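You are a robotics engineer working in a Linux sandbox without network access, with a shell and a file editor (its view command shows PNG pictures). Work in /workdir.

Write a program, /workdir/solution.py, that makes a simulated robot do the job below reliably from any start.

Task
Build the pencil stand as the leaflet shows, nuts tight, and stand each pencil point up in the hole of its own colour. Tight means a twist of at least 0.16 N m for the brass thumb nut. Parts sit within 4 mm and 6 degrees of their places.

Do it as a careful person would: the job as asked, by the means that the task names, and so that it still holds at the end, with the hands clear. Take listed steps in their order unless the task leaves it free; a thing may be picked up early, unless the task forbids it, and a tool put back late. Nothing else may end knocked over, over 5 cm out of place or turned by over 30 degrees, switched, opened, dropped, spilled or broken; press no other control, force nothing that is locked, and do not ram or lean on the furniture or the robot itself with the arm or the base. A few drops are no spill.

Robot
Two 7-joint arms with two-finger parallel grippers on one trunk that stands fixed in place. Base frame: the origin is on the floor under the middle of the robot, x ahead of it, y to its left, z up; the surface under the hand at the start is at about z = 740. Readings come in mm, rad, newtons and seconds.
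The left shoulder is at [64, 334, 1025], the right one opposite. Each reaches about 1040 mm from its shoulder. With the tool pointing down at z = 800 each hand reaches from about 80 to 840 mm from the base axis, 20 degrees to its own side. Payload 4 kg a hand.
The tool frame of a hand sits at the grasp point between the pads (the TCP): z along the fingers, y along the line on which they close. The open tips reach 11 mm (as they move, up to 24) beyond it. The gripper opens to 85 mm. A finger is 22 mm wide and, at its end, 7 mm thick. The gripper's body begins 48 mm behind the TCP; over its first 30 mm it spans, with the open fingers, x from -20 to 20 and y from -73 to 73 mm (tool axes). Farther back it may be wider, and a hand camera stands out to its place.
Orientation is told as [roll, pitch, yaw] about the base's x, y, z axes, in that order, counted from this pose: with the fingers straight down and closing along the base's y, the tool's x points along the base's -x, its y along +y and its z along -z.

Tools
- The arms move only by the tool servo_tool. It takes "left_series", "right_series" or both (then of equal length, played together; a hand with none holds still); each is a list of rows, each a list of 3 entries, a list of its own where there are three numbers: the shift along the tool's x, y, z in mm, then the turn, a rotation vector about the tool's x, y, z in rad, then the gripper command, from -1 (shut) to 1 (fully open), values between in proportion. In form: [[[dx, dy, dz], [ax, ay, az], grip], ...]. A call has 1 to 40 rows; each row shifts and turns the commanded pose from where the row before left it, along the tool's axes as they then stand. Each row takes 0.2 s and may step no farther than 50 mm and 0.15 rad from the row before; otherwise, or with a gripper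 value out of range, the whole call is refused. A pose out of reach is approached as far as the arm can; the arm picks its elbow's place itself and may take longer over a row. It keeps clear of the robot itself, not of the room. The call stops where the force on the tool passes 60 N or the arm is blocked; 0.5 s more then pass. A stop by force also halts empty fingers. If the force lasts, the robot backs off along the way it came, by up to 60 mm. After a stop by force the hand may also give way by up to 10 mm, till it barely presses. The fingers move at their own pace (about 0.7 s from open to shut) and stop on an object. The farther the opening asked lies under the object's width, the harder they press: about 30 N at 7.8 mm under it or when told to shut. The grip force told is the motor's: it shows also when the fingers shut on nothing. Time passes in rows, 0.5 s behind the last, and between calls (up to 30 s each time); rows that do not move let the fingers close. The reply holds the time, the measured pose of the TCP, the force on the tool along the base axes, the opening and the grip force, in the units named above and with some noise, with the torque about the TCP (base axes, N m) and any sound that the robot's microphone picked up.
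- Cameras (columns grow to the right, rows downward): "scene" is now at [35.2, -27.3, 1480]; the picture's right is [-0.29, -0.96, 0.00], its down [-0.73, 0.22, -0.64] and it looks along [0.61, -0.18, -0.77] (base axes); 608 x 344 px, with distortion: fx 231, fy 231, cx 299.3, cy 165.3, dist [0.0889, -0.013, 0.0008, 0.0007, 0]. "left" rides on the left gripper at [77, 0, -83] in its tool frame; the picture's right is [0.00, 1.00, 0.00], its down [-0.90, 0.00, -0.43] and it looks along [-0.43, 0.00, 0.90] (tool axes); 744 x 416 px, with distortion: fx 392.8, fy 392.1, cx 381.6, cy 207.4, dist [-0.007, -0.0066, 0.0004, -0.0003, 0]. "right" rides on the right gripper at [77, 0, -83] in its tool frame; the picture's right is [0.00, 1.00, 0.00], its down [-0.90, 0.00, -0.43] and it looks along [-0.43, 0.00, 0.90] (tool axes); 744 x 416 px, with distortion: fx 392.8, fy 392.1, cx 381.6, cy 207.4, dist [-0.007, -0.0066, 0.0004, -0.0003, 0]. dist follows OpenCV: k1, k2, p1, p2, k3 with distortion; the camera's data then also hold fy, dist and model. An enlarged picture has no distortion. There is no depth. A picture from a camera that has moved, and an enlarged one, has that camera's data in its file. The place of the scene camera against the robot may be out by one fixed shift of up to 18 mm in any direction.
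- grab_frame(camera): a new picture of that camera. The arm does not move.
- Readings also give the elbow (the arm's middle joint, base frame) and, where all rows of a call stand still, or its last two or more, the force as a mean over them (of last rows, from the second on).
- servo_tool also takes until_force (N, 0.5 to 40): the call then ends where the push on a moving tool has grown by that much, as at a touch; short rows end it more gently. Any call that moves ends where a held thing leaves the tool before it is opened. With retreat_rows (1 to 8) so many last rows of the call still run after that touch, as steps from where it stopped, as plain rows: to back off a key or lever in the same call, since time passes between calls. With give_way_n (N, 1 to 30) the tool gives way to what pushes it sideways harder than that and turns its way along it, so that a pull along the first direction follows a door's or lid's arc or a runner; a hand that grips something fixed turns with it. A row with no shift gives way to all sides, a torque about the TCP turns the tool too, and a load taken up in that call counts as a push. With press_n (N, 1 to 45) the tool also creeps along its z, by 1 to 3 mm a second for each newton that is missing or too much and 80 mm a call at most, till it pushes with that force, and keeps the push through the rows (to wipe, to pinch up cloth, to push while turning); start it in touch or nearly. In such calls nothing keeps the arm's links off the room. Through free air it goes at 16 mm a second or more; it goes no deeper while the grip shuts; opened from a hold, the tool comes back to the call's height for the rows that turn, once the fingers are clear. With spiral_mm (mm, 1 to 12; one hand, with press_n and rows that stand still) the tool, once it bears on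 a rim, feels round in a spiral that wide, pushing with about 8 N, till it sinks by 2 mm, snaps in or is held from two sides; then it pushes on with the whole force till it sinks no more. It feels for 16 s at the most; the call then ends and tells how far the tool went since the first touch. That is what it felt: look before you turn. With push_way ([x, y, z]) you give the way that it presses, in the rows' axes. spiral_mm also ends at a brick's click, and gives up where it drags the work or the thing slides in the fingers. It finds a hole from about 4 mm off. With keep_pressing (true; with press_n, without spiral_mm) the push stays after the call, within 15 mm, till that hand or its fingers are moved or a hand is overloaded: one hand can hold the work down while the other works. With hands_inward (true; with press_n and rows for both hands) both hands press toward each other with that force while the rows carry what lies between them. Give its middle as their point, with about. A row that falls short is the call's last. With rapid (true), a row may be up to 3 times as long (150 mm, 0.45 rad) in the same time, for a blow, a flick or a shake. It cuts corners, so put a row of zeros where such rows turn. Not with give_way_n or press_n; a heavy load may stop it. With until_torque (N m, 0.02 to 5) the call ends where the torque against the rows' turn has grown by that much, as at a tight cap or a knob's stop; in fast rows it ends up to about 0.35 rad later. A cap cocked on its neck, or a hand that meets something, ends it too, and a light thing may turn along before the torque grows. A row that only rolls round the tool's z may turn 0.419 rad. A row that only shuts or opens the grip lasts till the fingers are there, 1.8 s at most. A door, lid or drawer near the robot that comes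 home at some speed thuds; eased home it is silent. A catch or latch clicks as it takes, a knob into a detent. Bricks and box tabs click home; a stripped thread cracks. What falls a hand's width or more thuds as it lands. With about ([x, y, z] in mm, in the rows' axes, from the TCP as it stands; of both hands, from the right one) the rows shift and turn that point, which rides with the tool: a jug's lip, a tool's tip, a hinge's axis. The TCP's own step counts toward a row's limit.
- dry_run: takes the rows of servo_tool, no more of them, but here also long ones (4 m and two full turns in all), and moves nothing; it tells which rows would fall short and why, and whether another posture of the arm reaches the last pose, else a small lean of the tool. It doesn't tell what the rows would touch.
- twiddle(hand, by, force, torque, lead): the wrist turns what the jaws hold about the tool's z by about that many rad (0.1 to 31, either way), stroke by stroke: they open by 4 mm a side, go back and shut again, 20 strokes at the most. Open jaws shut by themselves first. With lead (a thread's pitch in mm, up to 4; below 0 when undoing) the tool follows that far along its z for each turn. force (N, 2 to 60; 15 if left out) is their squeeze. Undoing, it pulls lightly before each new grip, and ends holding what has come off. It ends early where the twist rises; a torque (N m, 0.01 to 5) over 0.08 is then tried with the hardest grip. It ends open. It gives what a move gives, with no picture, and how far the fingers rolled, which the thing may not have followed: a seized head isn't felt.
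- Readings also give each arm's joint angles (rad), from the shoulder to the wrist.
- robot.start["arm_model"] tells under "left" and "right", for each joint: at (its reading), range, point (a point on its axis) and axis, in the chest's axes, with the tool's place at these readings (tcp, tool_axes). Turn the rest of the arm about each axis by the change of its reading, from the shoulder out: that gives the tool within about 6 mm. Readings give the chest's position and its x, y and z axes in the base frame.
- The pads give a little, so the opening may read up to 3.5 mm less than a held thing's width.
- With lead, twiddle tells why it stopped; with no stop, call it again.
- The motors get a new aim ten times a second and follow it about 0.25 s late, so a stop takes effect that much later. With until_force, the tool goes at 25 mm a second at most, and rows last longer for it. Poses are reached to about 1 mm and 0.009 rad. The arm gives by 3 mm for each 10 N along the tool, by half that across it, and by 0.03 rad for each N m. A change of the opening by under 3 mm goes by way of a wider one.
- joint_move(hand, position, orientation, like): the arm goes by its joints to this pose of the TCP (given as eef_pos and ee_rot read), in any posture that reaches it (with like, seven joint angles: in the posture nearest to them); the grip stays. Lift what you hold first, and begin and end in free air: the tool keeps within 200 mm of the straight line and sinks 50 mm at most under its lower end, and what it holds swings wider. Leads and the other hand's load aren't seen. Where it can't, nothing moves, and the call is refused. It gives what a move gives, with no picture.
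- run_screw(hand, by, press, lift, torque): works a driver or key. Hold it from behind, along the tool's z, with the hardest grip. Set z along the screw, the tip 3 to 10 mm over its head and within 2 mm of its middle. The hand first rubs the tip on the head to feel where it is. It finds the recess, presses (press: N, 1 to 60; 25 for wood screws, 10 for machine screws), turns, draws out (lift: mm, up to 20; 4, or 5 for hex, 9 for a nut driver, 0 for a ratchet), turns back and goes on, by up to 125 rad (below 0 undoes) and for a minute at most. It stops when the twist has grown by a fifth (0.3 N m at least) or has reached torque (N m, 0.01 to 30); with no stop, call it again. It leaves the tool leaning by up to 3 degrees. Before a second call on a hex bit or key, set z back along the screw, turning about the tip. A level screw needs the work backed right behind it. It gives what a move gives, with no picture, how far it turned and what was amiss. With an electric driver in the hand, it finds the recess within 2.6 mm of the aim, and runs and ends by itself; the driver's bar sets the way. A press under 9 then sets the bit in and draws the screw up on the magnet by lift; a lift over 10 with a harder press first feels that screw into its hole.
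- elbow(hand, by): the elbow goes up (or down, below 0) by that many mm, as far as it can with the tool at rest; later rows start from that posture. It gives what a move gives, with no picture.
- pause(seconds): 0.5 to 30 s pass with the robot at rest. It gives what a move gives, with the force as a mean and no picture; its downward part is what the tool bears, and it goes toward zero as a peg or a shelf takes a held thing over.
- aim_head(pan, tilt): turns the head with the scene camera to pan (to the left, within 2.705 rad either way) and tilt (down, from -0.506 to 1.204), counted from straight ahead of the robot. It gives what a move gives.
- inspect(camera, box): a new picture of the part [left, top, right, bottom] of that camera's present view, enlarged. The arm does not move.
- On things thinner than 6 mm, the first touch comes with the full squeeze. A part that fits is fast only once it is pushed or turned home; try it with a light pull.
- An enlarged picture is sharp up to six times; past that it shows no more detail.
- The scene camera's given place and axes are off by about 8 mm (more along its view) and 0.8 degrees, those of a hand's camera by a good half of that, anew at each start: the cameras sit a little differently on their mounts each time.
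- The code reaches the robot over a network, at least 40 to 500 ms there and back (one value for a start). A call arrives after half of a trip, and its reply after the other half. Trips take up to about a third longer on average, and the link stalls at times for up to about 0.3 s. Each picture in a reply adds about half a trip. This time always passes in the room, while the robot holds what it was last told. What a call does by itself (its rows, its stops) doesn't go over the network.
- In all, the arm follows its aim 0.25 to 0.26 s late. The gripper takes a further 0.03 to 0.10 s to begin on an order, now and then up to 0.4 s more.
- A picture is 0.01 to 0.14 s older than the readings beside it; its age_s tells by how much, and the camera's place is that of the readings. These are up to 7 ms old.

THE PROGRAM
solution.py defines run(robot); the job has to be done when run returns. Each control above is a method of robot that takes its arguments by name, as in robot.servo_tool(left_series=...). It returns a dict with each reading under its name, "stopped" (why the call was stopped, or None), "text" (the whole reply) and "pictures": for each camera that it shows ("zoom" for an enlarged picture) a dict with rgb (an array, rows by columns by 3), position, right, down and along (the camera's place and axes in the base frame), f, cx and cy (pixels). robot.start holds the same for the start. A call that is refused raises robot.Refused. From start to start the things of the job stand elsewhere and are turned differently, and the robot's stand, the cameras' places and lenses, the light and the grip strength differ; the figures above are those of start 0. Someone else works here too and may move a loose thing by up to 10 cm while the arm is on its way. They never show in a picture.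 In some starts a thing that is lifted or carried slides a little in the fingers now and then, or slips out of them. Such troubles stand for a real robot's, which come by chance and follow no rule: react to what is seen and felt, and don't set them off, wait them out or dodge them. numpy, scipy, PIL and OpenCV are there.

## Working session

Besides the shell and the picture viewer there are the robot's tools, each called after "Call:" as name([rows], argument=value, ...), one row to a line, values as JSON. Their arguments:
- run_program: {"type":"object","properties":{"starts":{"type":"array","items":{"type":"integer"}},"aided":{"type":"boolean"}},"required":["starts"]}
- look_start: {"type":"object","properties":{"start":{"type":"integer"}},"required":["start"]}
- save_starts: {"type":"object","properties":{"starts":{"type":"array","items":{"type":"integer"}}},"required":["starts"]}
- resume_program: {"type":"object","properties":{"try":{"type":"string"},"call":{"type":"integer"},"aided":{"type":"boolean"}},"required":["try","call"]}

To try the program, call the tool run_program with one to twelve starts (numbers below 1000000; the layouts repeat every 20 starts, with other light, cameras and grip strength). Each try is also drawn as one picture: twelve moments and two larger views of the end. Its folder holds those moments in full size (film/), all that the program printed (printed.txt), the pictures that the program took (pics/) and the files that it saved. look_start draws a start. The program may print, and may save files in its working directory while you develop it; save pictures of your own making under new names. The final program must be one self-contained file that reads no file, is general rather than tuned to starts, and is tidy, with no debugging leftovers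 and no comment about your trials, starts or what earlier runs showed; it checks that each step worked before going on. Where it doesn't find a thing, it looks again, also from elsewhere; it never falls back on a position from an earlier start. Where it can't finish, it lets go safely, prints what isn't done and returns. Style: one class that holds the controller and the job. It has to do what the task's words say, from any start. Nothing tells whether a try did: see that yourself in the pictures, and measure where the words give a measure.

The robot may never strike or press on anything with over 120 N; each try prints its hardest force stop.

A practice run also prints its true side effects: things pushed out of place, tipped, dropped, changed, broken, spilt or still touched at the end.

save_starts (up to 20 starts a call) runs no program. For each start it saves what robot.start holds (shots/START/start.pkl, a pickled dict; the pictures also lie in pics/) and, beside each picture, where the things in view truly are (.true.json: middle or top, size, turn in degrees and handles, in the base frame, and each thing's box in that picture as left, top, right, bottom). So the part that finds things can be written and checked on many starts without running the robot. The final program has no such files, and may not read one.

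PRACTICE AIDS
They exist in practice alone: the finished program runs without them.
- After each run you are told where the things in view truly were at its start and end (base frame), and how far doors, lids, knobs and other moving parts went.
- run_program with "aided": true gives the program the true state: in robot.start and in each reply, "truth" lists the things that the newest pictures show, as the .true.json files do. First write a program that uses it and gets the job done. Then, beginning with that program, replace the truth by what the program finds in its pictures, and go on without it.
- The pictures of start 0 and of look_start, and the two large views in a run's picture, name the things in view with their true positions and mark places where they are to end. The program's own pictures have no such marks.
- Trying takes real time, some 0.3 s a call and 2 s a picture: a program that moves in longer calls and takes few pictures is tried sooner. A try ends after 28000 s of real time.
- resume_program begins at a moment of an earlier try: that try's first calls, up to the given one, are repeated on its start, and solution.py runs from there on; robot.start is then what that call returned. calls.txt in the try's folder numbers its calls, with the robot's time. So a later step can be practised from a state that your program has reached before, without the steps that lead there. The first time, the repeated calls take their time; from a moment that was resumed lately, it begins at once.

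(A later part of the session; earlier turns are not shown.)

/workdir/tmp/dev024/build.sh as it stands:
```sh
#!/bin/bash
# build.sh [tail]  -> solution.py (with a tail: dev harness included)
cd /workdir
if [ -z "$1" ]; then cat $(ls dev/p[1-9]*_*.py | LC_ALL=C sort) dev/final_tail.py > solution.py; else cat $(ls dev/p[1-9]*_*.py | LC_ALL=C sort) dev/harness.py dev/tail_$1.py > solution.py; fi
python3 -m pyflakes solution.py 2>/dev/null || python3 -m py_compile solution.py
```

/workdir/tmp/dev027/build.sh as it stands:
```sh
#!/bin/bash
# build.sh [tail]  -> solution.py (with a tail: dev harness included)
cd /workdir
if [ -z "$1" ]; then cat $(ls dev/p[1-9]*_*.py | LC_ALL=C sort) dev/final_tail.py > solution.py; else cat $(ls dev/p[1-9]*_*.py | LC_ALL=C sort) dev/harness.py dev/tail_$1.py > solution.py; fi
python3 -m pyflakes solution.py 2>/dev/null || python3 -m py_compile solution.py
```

View /workdir/runs/029_start76/film.png

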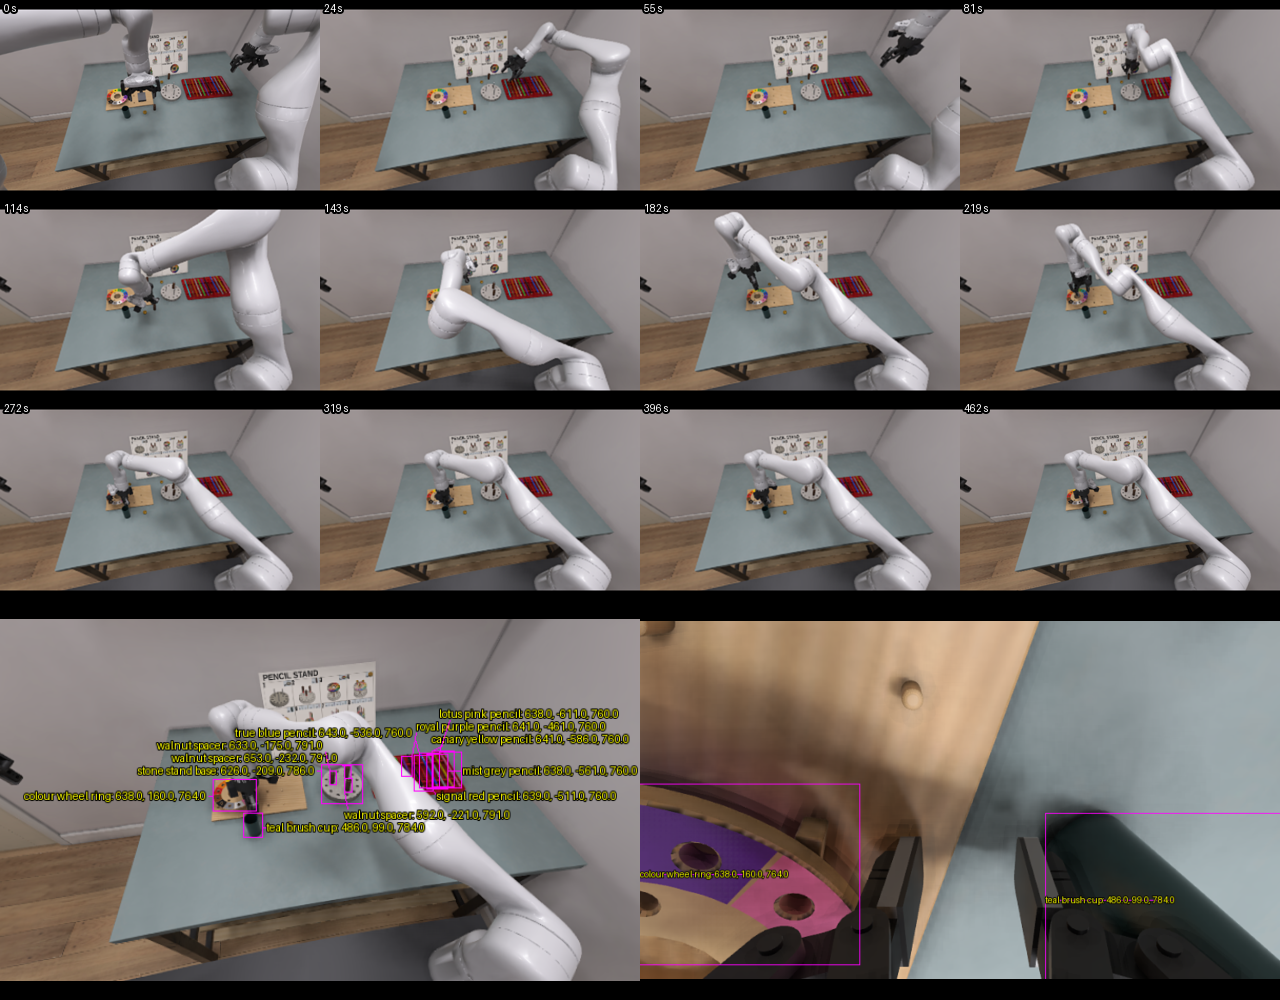

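```bash
cd /workdir; ls dev; cat dev/build.sh; cat dev/p6_parts.py; cat dev/tail_chaos2.py
```

```text
base.py
build.sh
ctl0.py
data.py
ed.py
final_tail.py
harness.py
kin.py
lg.py
lib.py
mont.py
p1_geom.py
p2_vision.py
p3_parts.py
p3b_pencils.py
p4_plan.py
p5_job.py
p6_parts.py
p7_pencils.py
p8_top.py
pm.py
survey_run.py
tail_chaos.py
tail_chaos2.py
tail_flip.py
tail_full.py
tail_nut.py
tail_parts.py
tail_pen.py
tail_resume.py
tail_survey.py
vis0.py
#!/bin/bash
# build.sh [tail]  -> solution.py (with a tail: dev harness included; without: the final file, log lines stripped)
cd /workdir
P=$(ls dev/p[1-9]*_*.py | LC_ALL=C sort)
if [ -z "$1" ]; then cat $P dev/final_tail.py | grep -vE '^\s*log\(' > solution.py; else cat $P dev/harness.py dev/tail_$1.py > solution.py; fi
python3 -m py_compile solution.py

    # Handling parts

    def placing(self, held, goals, points, margin=0.0):
        """The easiest free pose of the right hand that sets what it holds on one of the goals."""
        shoulder, gap = self.shoulder["right"], WIDTH[held.kind] + 8
        options = [(strain(shoulder, p, R) + goal.cost, p, R, goal) for goal in goals for p, R in poses_for(held, goal)
                   if R[2, 2] < -0.4 and (goal.drop == 0 or held.kind != "nut" or R[2, 2] < -0.999)]
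        for _, p, R, goal in sorted(options, key=itemgetter(0)):
            if (all(self.reaches("right", q, R, 5 + margin) for q in (p, p + (goal.drop + 15) * UP))
                    and lowest(p, R, gap) > TABLE - 2 + margin and clearance(points, p, R, gap) > margin / 2 - 1):
                return p, R, goal
        return None

    def gripping(self, part, goals):
        """The easiest grip on the part that also lets the hand set it on one of the goals."""
        shoulder, things = self.shoulder["right"], self.obstacles(but=part)
        options = sorted(((cost + strain(shoulder, p, R) / 2, p, R, top) for cost, p, R, top in grips_on(part)
                          if lowest(p, R, WIDTH[part.kind]) > self.floor() + 0.5 and self.reaches("right", p, R, 7)),
                         key=itemgetter(0))
        hopeless = set()
        for spare, room in ((12, 6), (7, 1.5)):
            gap = WIDTH[part.kind] + spare
            for _, p, R, top in options:
                held = in_tool(top, p, R)
                key = tuple(np.round(np.r_[held.at, 50 * held.axis, 50 * getattr(held, "red", UP)]))
                if key in hopeless or clearance(self.ground(), p, R, gap) < 1.2 or any(
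                        clearance(things, p - back * R[:, 2], R, gap) < room for back in (0, 15, 35)):
                    continue
                if self.placing(held, goals, things, 3):
                    return p, R, gap, top
                hopeless.add(key)
        return None

    def rests_for(self, part):
        """Ways to set the part down in a free place: upright; lying, ready to be stood up; upside down."""
        things = self.obstacles(but=part)
        points = np.vstack([things, self.ground(), self.not_bare])
        grid = floor_plan(np.array([490, -240, TABLE]), (140, 320), 20.0).reshape(-1, 3)
        free = cKDTree(points[:, :2]).query(grid[:, :2])[0] - (75 if part.kind == "pencil" else RADIUS[part.kind])
        far = np.linalg.norm((grid - self.shoulder["right"])[:, :2], axis=1)
        cost = 8 * np.maximum(70 - free, 0) + np.abs(far - 520) + 0.2 * np.linalg.norm(grid - part.at, axis=1)
        spot = grid[cost.argmin()]
        if part.kind == "ring":
            return [[part_at("ring", spot + 4 * UP, red=level(rad(a)), drop=0, cost=0) for a in range(0, 360, 30)]]
        if part.kind == "pencil":
            return [[part_at("pencil", spot + (10 + 88 * rise) * UP, level(rad(a)) + rise * UP, drop=0, cost=100 * rise)
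                     for a in range(0, 360, 30) for rise in (0, 0.55)]]

        def handy(spot, heading):
            axes = [tool_axes(heading, rad(lean)) for lean in (55, -35)]
            return all(self.reaches("right", p, R, 15) and clearance(things, p, R, WIDTH[part.kind] + 12) > 8
                       for p, R in [(spot + 12 * UP - 25 * R[:, 2], R) for R in axes])

        options = ((spot, [a for a in np.radians(range(0, 360, 20)) if handy(spot, a)])
                   for spot in grid[cost.argsort()[:60]])
        spot, headings = next(filter(itemgetter(1), options), (spot, np.radians(range(0, 360, 45))))
        return [[standing_on(part.kind, spot, drop=0, cost=0)],
                [part_at(part.kind, spot + (RADIUS[part.kind] + 1) * UP, -level(a), drop=0, cost=0) for a in headings],
                [part_at(part.kind, spot + LENGTH[part.kind] / 2 * UP, -UP, drop=0, cost=50)]]

    def pick(self, part, p, R, gap, top):
        """Takes the part with the right hand and lifts it."""
        self.gap["right"] = gap
        self.travel(right=(p - 35 * R[:, 2], R))
        view = self.look("right", part.at, math.hypot(RADIUS[part.kind], LENGTH[part.kind] / 2) + 10)
        view = keyed(view, part.colour) if part.kind == "pencil" else view
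        seen, share = fit_part([view], top, (2, 2, 0.01), 1e-4, (2, 1, 0.6))
        log("SEEN", seen, share, seen.at - part.at, *([colour_gap(lacquer_of([view], seen), part.lacquer, 0.15), fit_ends([view], altered(seen, lacquer=lacquer_of([view], seen)), 20)] if part.kind == "pencil" else []))
        if part.kind == "pencil":
            seen.at -= part.axis * ((seen.at - part.at) @ part.axis)
        if share < 0.25 or norm(seen.at - part.at) > 3:
            if norm(part.at - self.doubted) > 2:
                self.doubted = part.at
                raise RuntimeError(f"the {part.kind} has moved")
            seen = top
        p = p + (seen.at - part.at) / 2
        self.settle("right", p - 25 * R[:, 2], R)
        touched, (q, R) = self.feel("right", p - self.aim["right"][0], 6), self.pose("right")
        if touched and norm(p - q) > (4.8 if part.kind == "pencil" else 2.5):
            tips = [q + R @ [x, side * (gap / 2 + 4), fingertip(gap)] for x in (-6, 6) for side in (-1, 1)]
            self.felt = np.vstack([self.felt] + tips)
            self.withdraw("right", gap)
            raise RuntimeError(f"a finger touched something beside the {part.kind}")
        if not -4 < self.grip("right", 0) - WIDTH[part.kind] < 2:
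            self.withdraw("right", gap)
            raise RuntimeError(f"the fingers did not close on the {part.kind}")
        held = in_tool(altered(seen, at=(seen.at + part.at) / 2), *self.pose("right"))
        held.at[1] = math.copysign(44, held.at[1]) if part.kind == "ring" else 0
        self.held["right"] = held
        self.forget(part)
        hooks = [end_of(stud, 1)[2] - underside(part) for stud in self.built
                 if stud.kind == "stud" and distance_to(part, surface(stud)).min() < 12]
        self.shift("right", (max([17] + hooks) + 8) * UP, 15.0 if hooks else 25.0)
        log("HELD", held)

    def set_down(self, goals):
        way = self.placing(self.held["right"], goals, self.obstacles())
        if not way:
            self.felt = np.vstack([self.felt, surface(goals[0])])
            raise RuntimeError(f"the {goals[0].kind} cannot be set down there in this grip")
        p, R, goal = way
        self.travel(right=(p + 40 * UP, R))
        if self.feel("right", -52 * UP, 3, 3.0) and self.load("right").at[2] > goal.at[2] + 11:
            self.felt = np.vstack([self.felt, surface(goal)])
            self.shift("right", 30 * UP)
            raise RuntimeError(f"something lies where the {goal.kind} was to be set down")
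        self.loose.append(goal)
        self.withdraw("right", WIDTH[goal.kind] + 8)
        return goal

    def shoving(self, part):
        """A stroke of the shut fingers that pushes the part toward free room: their pose and their shift."""
        points = np.vstack([self.obstacles(but=part), self.ground()])
        walls, own, shoulder = points[points[:, 2] > underside(part) + 3], surface(part), self.shoulder["right"]
        rolls = part.kind != "nut" and abs(part.axis[2]) < 0.5
        options, leans = [], (0, -20, 20, -40, 40)
        for angle, length in product(np.radians(range(0, 360, 20)), (60, 120)):
            way = level(bearing(part.axis) + angle)
            free = [distance_to(altered(part, at=part.at + s * way), walls).min() for s in range(0, length + 1, 20)]
            if min(free) < min(free[0], 2) - 2:
                continue
            cost = 60 * rolls * abs(math.sin(angle)) - 6 * min(free[-1], 45) + 0.3 * length
            cost += 0.5 * norm(part.at + length * way - [520, -200, TABLE])
            touch = end_of(part, -np.sign(way @ part.axis) * (abs(way @ part.axis) > 0.7))
            for heading, lean, height, aside in product(range(0, 360, 45), leans, (3, 11, 19), (0, -7, 7)):
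                R = tool_axes(bearing(way) + rad(heading), rad(lean))
                p = touch + aside * np.cross(UP, way) - fingertip(0) * R[:, 2]
                p[2] += underside(part) + height - lowest(p, R, 0)
                if underside(part) + height < own[:, 2].max() - 4 and self.reaches("right", p, R, 7):
                    awkward = height + heading % 90 + 3 * abs(aside) + strain(shoulder, p, R)
                    options.append((cost + awkward, p, R, way, length))
        for _, p, R, way, length in sorted(options, key=itemgetter(0)):
            while any(clearance(own, p + z * UP, R, 0) <= 4 for z in (0, 20)):
                p = p - 3 * way
            stops = [p + 40 * UP, p + 20 * UP, p + length * way + 40 * UP]
            stops += [p + s * way for s in range(0, length + 1, 20)]
            if norm(p - part.at) < 110 and all(clearance(points, q, R, 0) > 2 and self.reaches("right", q, R, 0)
                                               for q in stops):
                return p, R, length * way
        raise RuntimeError(f"the {part.kind} cannot be gripped or pushed where it is")

    def shove(self, part):
        p, R, stroke = self.shoving(part)
        way, self.gap["right"] = unit(stroke), 0.0
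        self.travel(right=(p + 40 * UP, R))
        self.settle("right", p + 30 * UP, R)
        if not self.feel("right", -30 * UP, 5):
            self.feel("right", stroke, 6, 3.0)
            part.at = part.at + max((self.pose("right")[0] - p) @ way - 6, 0) * way
        p = self.aim["right"][0]
        self.move("right", (p - 5 * way, R), (p - 6 * way + 40 * UP, R), stride=15.0)

    def set_aside(self, part, make_room=True):
        """Sets the part down in a free place and returns it there. If it is hemmed in, makes room for the fingers."""
        for rests in self.rests_for(part):
            grip = self.gripping(part, rests)
            if grip:
                self.pick(part, *grip)
                return self.set_down(rests)
        neighbours = [other for other in self.loose if other is not part and distance_to(other, part.at) < 100]
        if make_room and neighbours:
            neighbour = min(neighbours, key=lambda other: distance_to(other, part.at + 50 * UP))
            self.examine(neighbour)
            self.set_aside(neighbour, make_room=False)
        else:
            self.shove(part)
        return part

    def clear_base(self):
        """Sets aside the loose parts that lean over the base."""
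        def in_the_way(part):
            points = surface(part) - self.base[:3]
            return np.any((np.hypot(*points.T[:2]) < RADIUS["base"] - 3) & (points[:, 2] > 0))

        for _ in range(5):
            part = next(filter(in_the_way, self.loose), None)
            if part is None:
                return
            self.examine(part)
            self.set_aside(part)
            self.find_stand()

    def fetch(self, kind, goals):
        """Gets a part of this kind into the right hand, in a grip that suits one of the goals."""
        parts = [part for part in self.loose if part.kind == kind]
        if not parts:
            raise RuntimeError(f"no {kind} is to be seen")
        part = min(parts, key=lambda part: norm(part.at - self.base[:3]))
        for _ in range(6):
            self.examine(part)
            grip = (kind != "cup" or part.axis[2] > 0.99) and self.gripping(part, goals)
            if grip:
                return self.pick(part, *grip)
            part = self.set_aside(part)
        raise RuntimeError(f"the {kind} cannot be brought upright")

    def seats(self, kind, k):
        """Where the k-th part of this kind belongs, and through what drop it gets there."""
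        centre, foot = self.base[:3], studs_of(self.base)[k % 3]
        if kind == "ring":
            near = unit(self.shoulder["right"] - centre)
            reds = [level(self.base[3] + rad(a)) for a in (0, 120, 240)]
            return [part_at(kind, centre + 54 * UP, red=red, drop=16, cost=-30 * red @ near) for red in reds]
        at, drop = {"spacer": (foot, 66), "nut": (foot + 58 * UP, 8), "cup": (centre, 58)}[kind]
        return [standing_on(kind, at, drop=drop, cost=0)]

    def seating(self, kind, k):
        """The pose of the right hand that seats its load; with a nut it is rolled back, ready to turn."""
        held = self.held["right"]
        way = self.placing(held, self.seats(kind, k), self.obstacles())
        if not way:
            raise RuntimeError(f"the {kind} cannot be seated in this grip")
        p, R, goal = way
        if kind == "nut":
            R = R @ turn([0, 0, -1.2 - roll_of(self.shoulder["right"], p, R)])
        return goal.at - R @ held.at, R, goal

    def hover(self, kind, k, nudge=(0, 0)):
        """Brings the load just over its seat, checking from there where the stand is; returns the seat."""
        for _ in range(3):
            p, R, goal = self.seating(kind, k)
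            self.travel(right=(p + (goal.drop + 12) * UP, R))
            if kind == "ring" or self.check_stand():
                p, R, goal = self.seating(kind, k)
                self.settle("right", p + np.r_[nudge, goal.drop + 4.5], R, end_of(self.held["right"], -1))
                log("ABOVE", self.load("right").at - goal.at)
                return goal
        raise RuntimeError("the stand does not show clearly")

    def insert(self, kind, k):
        """Lowers the load onto its seat, feeling round for the way wherever it catches, and lets go."""
        goal = self.hover(kind, k)

        def left():
            return self.load("right").at[2] - goal.at[2]

        for width in (0, 2, 2, 4, 2, 4):
            if width:
                down = self.aim["right"][1].T @ -UP
                self.play({"right": [self.aim["right"]]}, press_n=8, spiral_mm=width, push_way=down.round(4).tolist())
            touched = self.feel("right", -(left() + 8) * UP, 6, 2.0)
            log("TOUCH", self.load("right").at - goal.at)
            if not touched or left() < -3.5:
                break
            if left() < (10 if kind != "ring" else 5.2 if width else 3):
                self.built.append(goal)
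                return self.withdraw("right", WIDTH[kind] + 8)
        self.shift("right", (goal.drop + 12 - left()) * UP)
        raise RuntimeError(f"the {kind} did not go home")

    def start_thread(self, k):
        """Turns the nut onto the tip of its stud until it holds against a light pull; returns its seat."""
        for nudge in ((0, 0), (0, 0), (1.5, 0), (-1.5, 0), (0, 1.5), (0, -1.5), (0, 0), (-1.2, 1.2), (1.2, -1.2)):
            goal = self.hover("nut", k, nudge)
            self.feel("right", -11 * UP, 4, 1.5)
            log("TOUCH", self.load("right").at - goal.at)
            if self.load("right").at[2] < goal.at[2] + 3:
                self.shift("right", 20 * UP)
                raise RuntimeError("the nut's collar did not meet the stud")
            p, R = self.aim["right"]
            self.play({"right": [(p, R @ turn([0, 0, 0.4 * n])) for n in range(7)]}, press_n=5)
            log("ROLLED", self.load("right").at - goal.at)
            if all(self.feel("right", 4 * UP, 3, 0.8) for _ in range(2)):
                return goal
            self.move("right", (self.aim["right"][0], R), (p + 12 * UP, R))
        raise RuntimeError("the nut did not take its thread")

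    def tighten(self, goal):
        """Runs the started nut down its stud until the twist is reached."""
        nut, rolled = self.held["right"], 0.0
        self.held["right"], self.gap["right"] = None, WIDTH["nut"] + 11
        for _ in range(5):
            self.now = self.robot.twiddle(hand="right", by=31, force=15, torque=NUT_TORQUE, lead=NUT_PITCH)
            self.aim["right"] = self.pose("right")
            rolled += self.now["fingers rolled"]
            height = goal.at[2] + max(5.5 - NUT_PITCH * rolled / (2 * math.pi), 0.5)
            high = carried(nut, *self.pose("right")).at[2] - height
            log("TWIDDLE", rolled, high)
            if "torque asked for" in (self.now["stopped"] or "") and rolled > 25:
                self.built.append(goal)
                return self.shift("right", 30 * UP, 15)
            if abs(high) > 1.5 or self.now["stopped"]:
                self.grip("right", self.gap["right"])
                self.feel("right", -high * UP, 5, 2.0)
        self.shift("right", 30 * UP, 15)
        raise RuntimeError("the nut did not get tight")

    def fit(self, kind, k):
        """Fetches the k-th part of this kind and fits it to the stand."""
        if not self.count("ring"):
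            self.clear_base()
        self.fetch(kind, self.seats(kind, k))
        if kind == "nut":
            self.tighten(self.start_thread(k))
        else:
            self.insert(kind, k)
        self.check_stand()

exec(open("/workdir/dev/tail_full.py").read().split("def run(robot)")[0])
_play = PencilStand.play
CH = {"armed": 0}
def play(self, paths, **options):
    held = self.held["right"]
    if CH["armed"] and held and list(paths) == ["right"] and len(paths["right"]) >= 5 and not options and CH["rng"].random() < 0.8:
        CH["armed"] -= 1
        path = paths["right"][:38]
        n = int(CH["rng"].integers(0, len(path) - 1))
        rows = [self.aim["right"]] + path[:n + 2]
        gap = WIDTH[held.kind] + 14
        self.now = self.robot.servo_tool(right_series=[[(R.T @ (q - p)).round(3).tolist(), turn_of(R.T @ Q).round(6).tolist(), -1 if i < n else gap / 42.5 - 1] for i, ((p, R), (q, Q)) in enumerate(zip(rows, rows[1:]))])
        self.aim["right"] = self.pose("right")
        log("DROP", self.load("right")); print("drop", held.kind, (self.load("right").at - self.base[:3]).round())
        self.held["right"] = None
        self.grip("right", gap)
        raise RuntimeError(f"test")
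    return _play(self, paths, **options)
PencilStand.play = play
def probe(job, way):
    nut = [p for p in job.built if p.kind == "nut"][-1]
    p, R = job.aim["right"]
    job.shift("right", -30 * UP, 15)
    job.grip("right", 0)
    p, R = job.aim["right"]; R0 = job.pose("right")[1]; out = []
    for n in range(24):
        job.now = job.robot.servo_tool(right_series=[[[0, 0, 0], [0, 0, way * 0.01 * (n > 0)], -1]] + [[[0, 0, 0], [0, 0, 0], -1]] * 2)
        T = [job.now["right_torque"][2]] + [job.robot.pause(seconds=0.5)["right_torque"][2] for _ in range(2)]
        out.append((round(turn_of(R0.T @ job.pose("right")[1])[2], 3), round(float(np.mean(T)), 2)))
        if abs(out[-1][1] - out[0][1]) > 0.26: break
    log("PROBE", way, str(out).replace("np.float64", "")[:290], str(out).replace("np.float64", "")[290:580])
    job.aim["right"] = job.pose("right")
    job.withdraw("right", 34)
def run(robot):
    job = PencilStand(Spy(robot)); rng = CH["rng"] = np.random.default_rng(int(robot.start["pictures"]["scene"]["rgb"].sum()))
    try:
        s = int(rng.integers(3))
        plan = [("base", 0, 0)] + [("spacer", k, int(k == s)) for k in range(3)] + [("ring", 0, 1), ("nut", 0, 2), ("cup", 0, 1)]
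        for kind, k, drop in plan:
            CH["armed"] = drop
            if not job.persist(kind, k):
                print("FAILED", kind, k)
                if kind in ("base", "spacer", "ring"): break
                with suppress(RuntimeError): job.put_down()
            elif kind == "nut" and rng.random() < 0.5:
                probe(job, 1 if rng.random() < 0.5 else -1)
        CH["armed"] = 0
        job.put_down(); job.look_from("right", job.base[:3] + 50 * UP, 130, (65, 35, 340), (-65, 35, 340)); job.park("right")
    except Exception:
        print(traceback.format_exc()); log(traceback.format_exc())
    dump(job); print(len(job.built), job.now["time"], job.robot.n)
```

```bash
cd /workdir; ls runs | tail -30; grep -h -B3 "PROBE" runs/028*/log.txt | cut -c1-700 | head -40; grep -n NUT_ dev/p*.py; cat dev/harness.py; cat dev/tail_full.py
```

```text
026_start67
026_start68
026_start69
026_start70
026_start71
027_start74
027_start75
027_start76
027_start77
027_start78
027_start79
027_start80
027_start81
027_start82
027_start83
027_start84
027_start85
028_start62
028_start64
028_start68
028_start71
028_start72
028_start73
028_start74
028_start75
028_start76
028_start77
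028_start78
028_start79
029_start76
  #454 t=1201.3 servo_tool {'right_series': 3} right p=[537.8, -193.0, 855.6] F=[-0.4, -0.4, 0.1] T=[-0.05, 0.0, -0.04] w=21.9 ff=38.7 j=[0.6, 0.7, 0.5, 1.6, -0.4, 0.9, -1.8] 
  #455 t=1202.7 pause {'seconds': 0.5} 
  #456 t=1204.1 pause {'seconds': 0.5} 
PROBE -1 [((0.0), 0.01), ((-0.006), -0.08), ((-0.015), -0.03), ((-0.026), -0.06), ((-0.036), -0.02), ((-0.045), -0.05), ((-0.055), -0.03), ((-0.066), -0.03), ((-0.076), -0.02), ((-0.085), -0.04), ((-0.098), -0.07), ((-0.106), -0.0), ((-0.115), -0.04), ((-0.127), -0.04), ((-0.134), -0.05), ((-0.148) , -0.04), ((-0.157), -0.01), ((-0.167), -0.04), ((-0.176), -0.02), ((-0.19), -0.03), ((-0.197), -0.04), ((-0.206), -0.03), ((-0.217), -0.03), ((-0.224), -0.03)]
--
  #434 t=970.5 servo_tool {'right_series': 3} right p=[679.8, -236.8, 852.1] F=[-0.3, 0.2, 0.2] T=[0.13, 0.12, 0.28] w=22.4 ff=23.6 j=[0.3, 0.9, 0.4, 1.0, -0.4, 1.2, -1.9] 
  #435 t=971.6 pause {'seconds': 0.5} 
  #436 t=972.6 pause {'seconds': 0.5} 
PROBE 1 [((0.0), -0.02), ((0.005), 0.07), ((0.022), 0.1), ((0.03), 0.05), ((0.037), 0.1), ((0.044), 0.13), ((0.057), 0.06), ((0.066), 0.11), ((0.075), 0.17), ((0.085), 0.09), ((0.101), 0.13), ((0.106), 0.1), ((0.113), 0.12), ((0.128), 0.12), ((0.136), 0.13), ((0.148), 0.15), ((0.155), 0.11), ((0.1 62), 0.09), ((0.173), 0.19), ((0.187), 0.14), ((0.194), 0.13), ((0.208), 0.18), ((0.215), 0.13), ((0.227), 0.17)]
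--
  #346 t=908.1 servo_tool {'right_series': 3} right p=[600.1, -198.9, 854.4] F=[-1.1, -0.4, -5.4] T=[-0.06, -0.06, 0.12] w=23.7 ff=39.1 j=[0.4, 0.8, 0.2, 1.4, -0.2, 1.0, -2.2] 
  #347 t=909.5 pause {'seconds': 0.5} 
  #348 t=910.8 pause {'seconds': 0.5} 
PROBE 1 [((0.0), 0.05), ((0.007), 0.09), ((0.014), 0.09), ((0.028), 0.05), ((0.034), 0.14), ((0.047), 0.08), ((0.055), 0.11), ((0.069), 0.14), ((0.077), 0.13), ((0.086), 0.14), ((0.095), 0.15), ((0.107), 0.12), ((0.115), 0.11), ((0.122), 0.12), ((0.138), 0.15), ((0.145), 0.11), ((0.152), 0.12), (( 0.168), 0.17), ((0.176), 0.14), ((0.182), 0.16), ((0.195), 0.12), ((0.203), 0.1), ((0.215), 0.18), ((0.225), 0.13)]
--
  #427 t=1240.1 servo_tool {'right_series': 3} right p=[602.6, -228.8, 854.1] F=[0.1, -0.1, -3.6] T=[-0.03, -0.03, -0.06] w=21.9 ff=38.5 j=[0.4, 0.8, 0.3, 1.4, -0.2, 1.0, -1.2] 
  #428 t=1241.6 pause {'seconds': 0.5} 
  #429 t=1243.3 pause {'seconds': 0.5} 
PROBE -1 [((0.0), -0.01), ((-0.005), -0.08), ((-0.016), -0.04), ((-0.026), -0.03), ((-0.036), -0.04), ((-0.051), -0.02), ((-0.058), -0.05), ((-0.066), -0.07), ((-0.077), -0.02), ((-0.087), -0.03), ((-0.096), -0.01), ((-0.108), -0.04), ((-0.119), -0.06), ((-0.126), -0.06), ((-0.138), -0.03), ((-0.14 7), -0.04), ((-0.157), -0.04), ((-0.168), -0.02), ((-0.176), -0.03), ((-0.188), -0.03), ((-0.198), -0.03), ((-0.208), -0.05), ((-0.22), -0.04), ((-0.227), -0.03)]
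dev/p1_geom.py:44:NUT_COLLAR, NUT_PITCH, PENCIL_CONE = 4.0, 1.0, 13.0
dev/p1_geom.py:59:NUT_TORQUE = 0.22
dev/p3_parts.py:13:    upright, collar = abs(part.axis[2]), NUT_COLLAR * (part.kind == "nut" and part.axis[2] > 0.95)
dev/p6_parts.py:274:            self.now = self.robot.twiddle(hand="right", by=31, force=15, torque=NUT_TORQUE, lead=NUT_PITCH)
dev/p6_parts.py:277:            height = goal.at[2] + max(5.5 - NUT_PITCH * rolled / (2 * math.pi), 0.5)

import pickle, time, traceback
LOG = open("log.txt", "w")
def log(*a):
    LOG.write(" ".join(str(np.round(x, 2)) if isinstance(x, (np.ndarray, float)) else show(x) for x in a) + "\n"); LOG.flush()
def show(x):
    if isinstance(x, Item) and hasattr(x, "kind"):
        return "<%s %s %s %s>" % (getattr(x, "colour", "") + x.kind, x.at.round(1), x.axis.round(3), round(getattr(x, "score", 0), 2))
    if isinstance(x, (list, tuple)): return "[" + ", ".join(show(y) for y in x) + "]"
    if isinstance(x, np.ndarray): return str(x.round(2)) if x.size < 7 else "R(z=%s,x=%s)" % (x[:, 2].round(2), x[:, 0].round(2)) if x.shape == (3, 3) else "arr%s" % (x.shape,)
    if isinstance(x, Item): return "view"
    if isinstance(x, float): return "%.2f" % x
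    return str(x)[:300]
np.set_printoptions(suppress=True, linewidth=200)
class Spy:
    def __init__(s, robot): s.robot = robot; s.start = robot.start; s.n = 0; s.Refused = robot.Refused; s.truth = {}
    def __getattr__(s, name):
        def call(**k):
            r = getattr(s.robot, name)(**k); s.n += 1
            hands = [h for h in HANDS if h + "_series" in k or k.get("hand") == h]
            opts = {a: (len(b) if "series" in a else b) for a, b in k.items()}
            std = ("eef_pos", "ee_rot", "contact_force", "torque", "grip_width", "finger_force", "joint angles", "elbow", "chest", "head pan", "joints allow", "mean force")
            extra = {a: b for a, b in r.items() if a not in ("text", "pictures", "truth", "time") and not any(t in a for t in std) and b is not None}
            log("  #%d t=%.1f" % (s.n, r.get("time", 0)), name, opts, *["%s p=%s F=%s T=%s w=%s ff=%s j=%s" % (h, r[h + "_eef_pos"], r[h + "_contact_force"], r[h + "_torque"], r[h + "_grip_width"], r[h + "_finger_force"], np.round(r[h + "_joint angles"], 1).tolist()) for h in hands if h + "_eef_pos" in r], str(extra) if extra else "")
            if name in ("twiddle",) or "spiral_mm" in k: LOG.write("     TEXT " + " | ".join(l for l in r["text"].split("\n") if not l.startswith(("left_", "right_", "chest", "head", "time", "left joints", "right joints")))[:700] + "\n")
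            return r
        return call
def trace(names, funcs=()):
    def wrapm(name, f, skip):
        def g(*a, **k):
            if skip: log(">", name, show(a[skip:]), show(list(k.items())) if k else "")
            try: r = f(*a, **k)
            except RuntimeError as e:
                log("!", name, e); raise
            if r is not None: log("<", name, show(r))
            return r
        return g
    for name in names: setattr(PencilStand, name, wrapm(name, getattr(PencilStand, name), 1))
    for name in funcs: globals()[name] = wrapm(name, globals()[name], 0)
def dump(job, name="state.pkl"):
    pickle.dump({k: v for k, v in vars(job).items() if k not in ("robot",)}, open(name, "wb"))

trace(["examine", "take_stock", "calibrate", "fit", "pick", "gripping", "set_down", "insert", "start_thread", "set_aside", "find_stand", "swing_to", "tighten", "pencil_grip", "hand_over", "turn_upright", "carry_round", "sink", "stand", "locate", "search", "attempt", "put_down", "gauge", "shoving", "shove"], ["find_parts"])
_persist = PencilStand.persist
def persist(self, kind, k):
    r = _persist(self, kind, k)
    dump(self, "state_%d.pkl" % self.robot.n)
    if (kind, k) == ("base", 0): log(self.loose)
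    return r
PencilStand.persist = persist
def run(robot):
    job = PencilStand(Spy(robot))
    try:
        job.build()
    except Exception:
        print(traceback.format_exc()); log(traceback.format_exc())
    dump(job); print(len(job.built), job.now["time"], job.robot.n)
```

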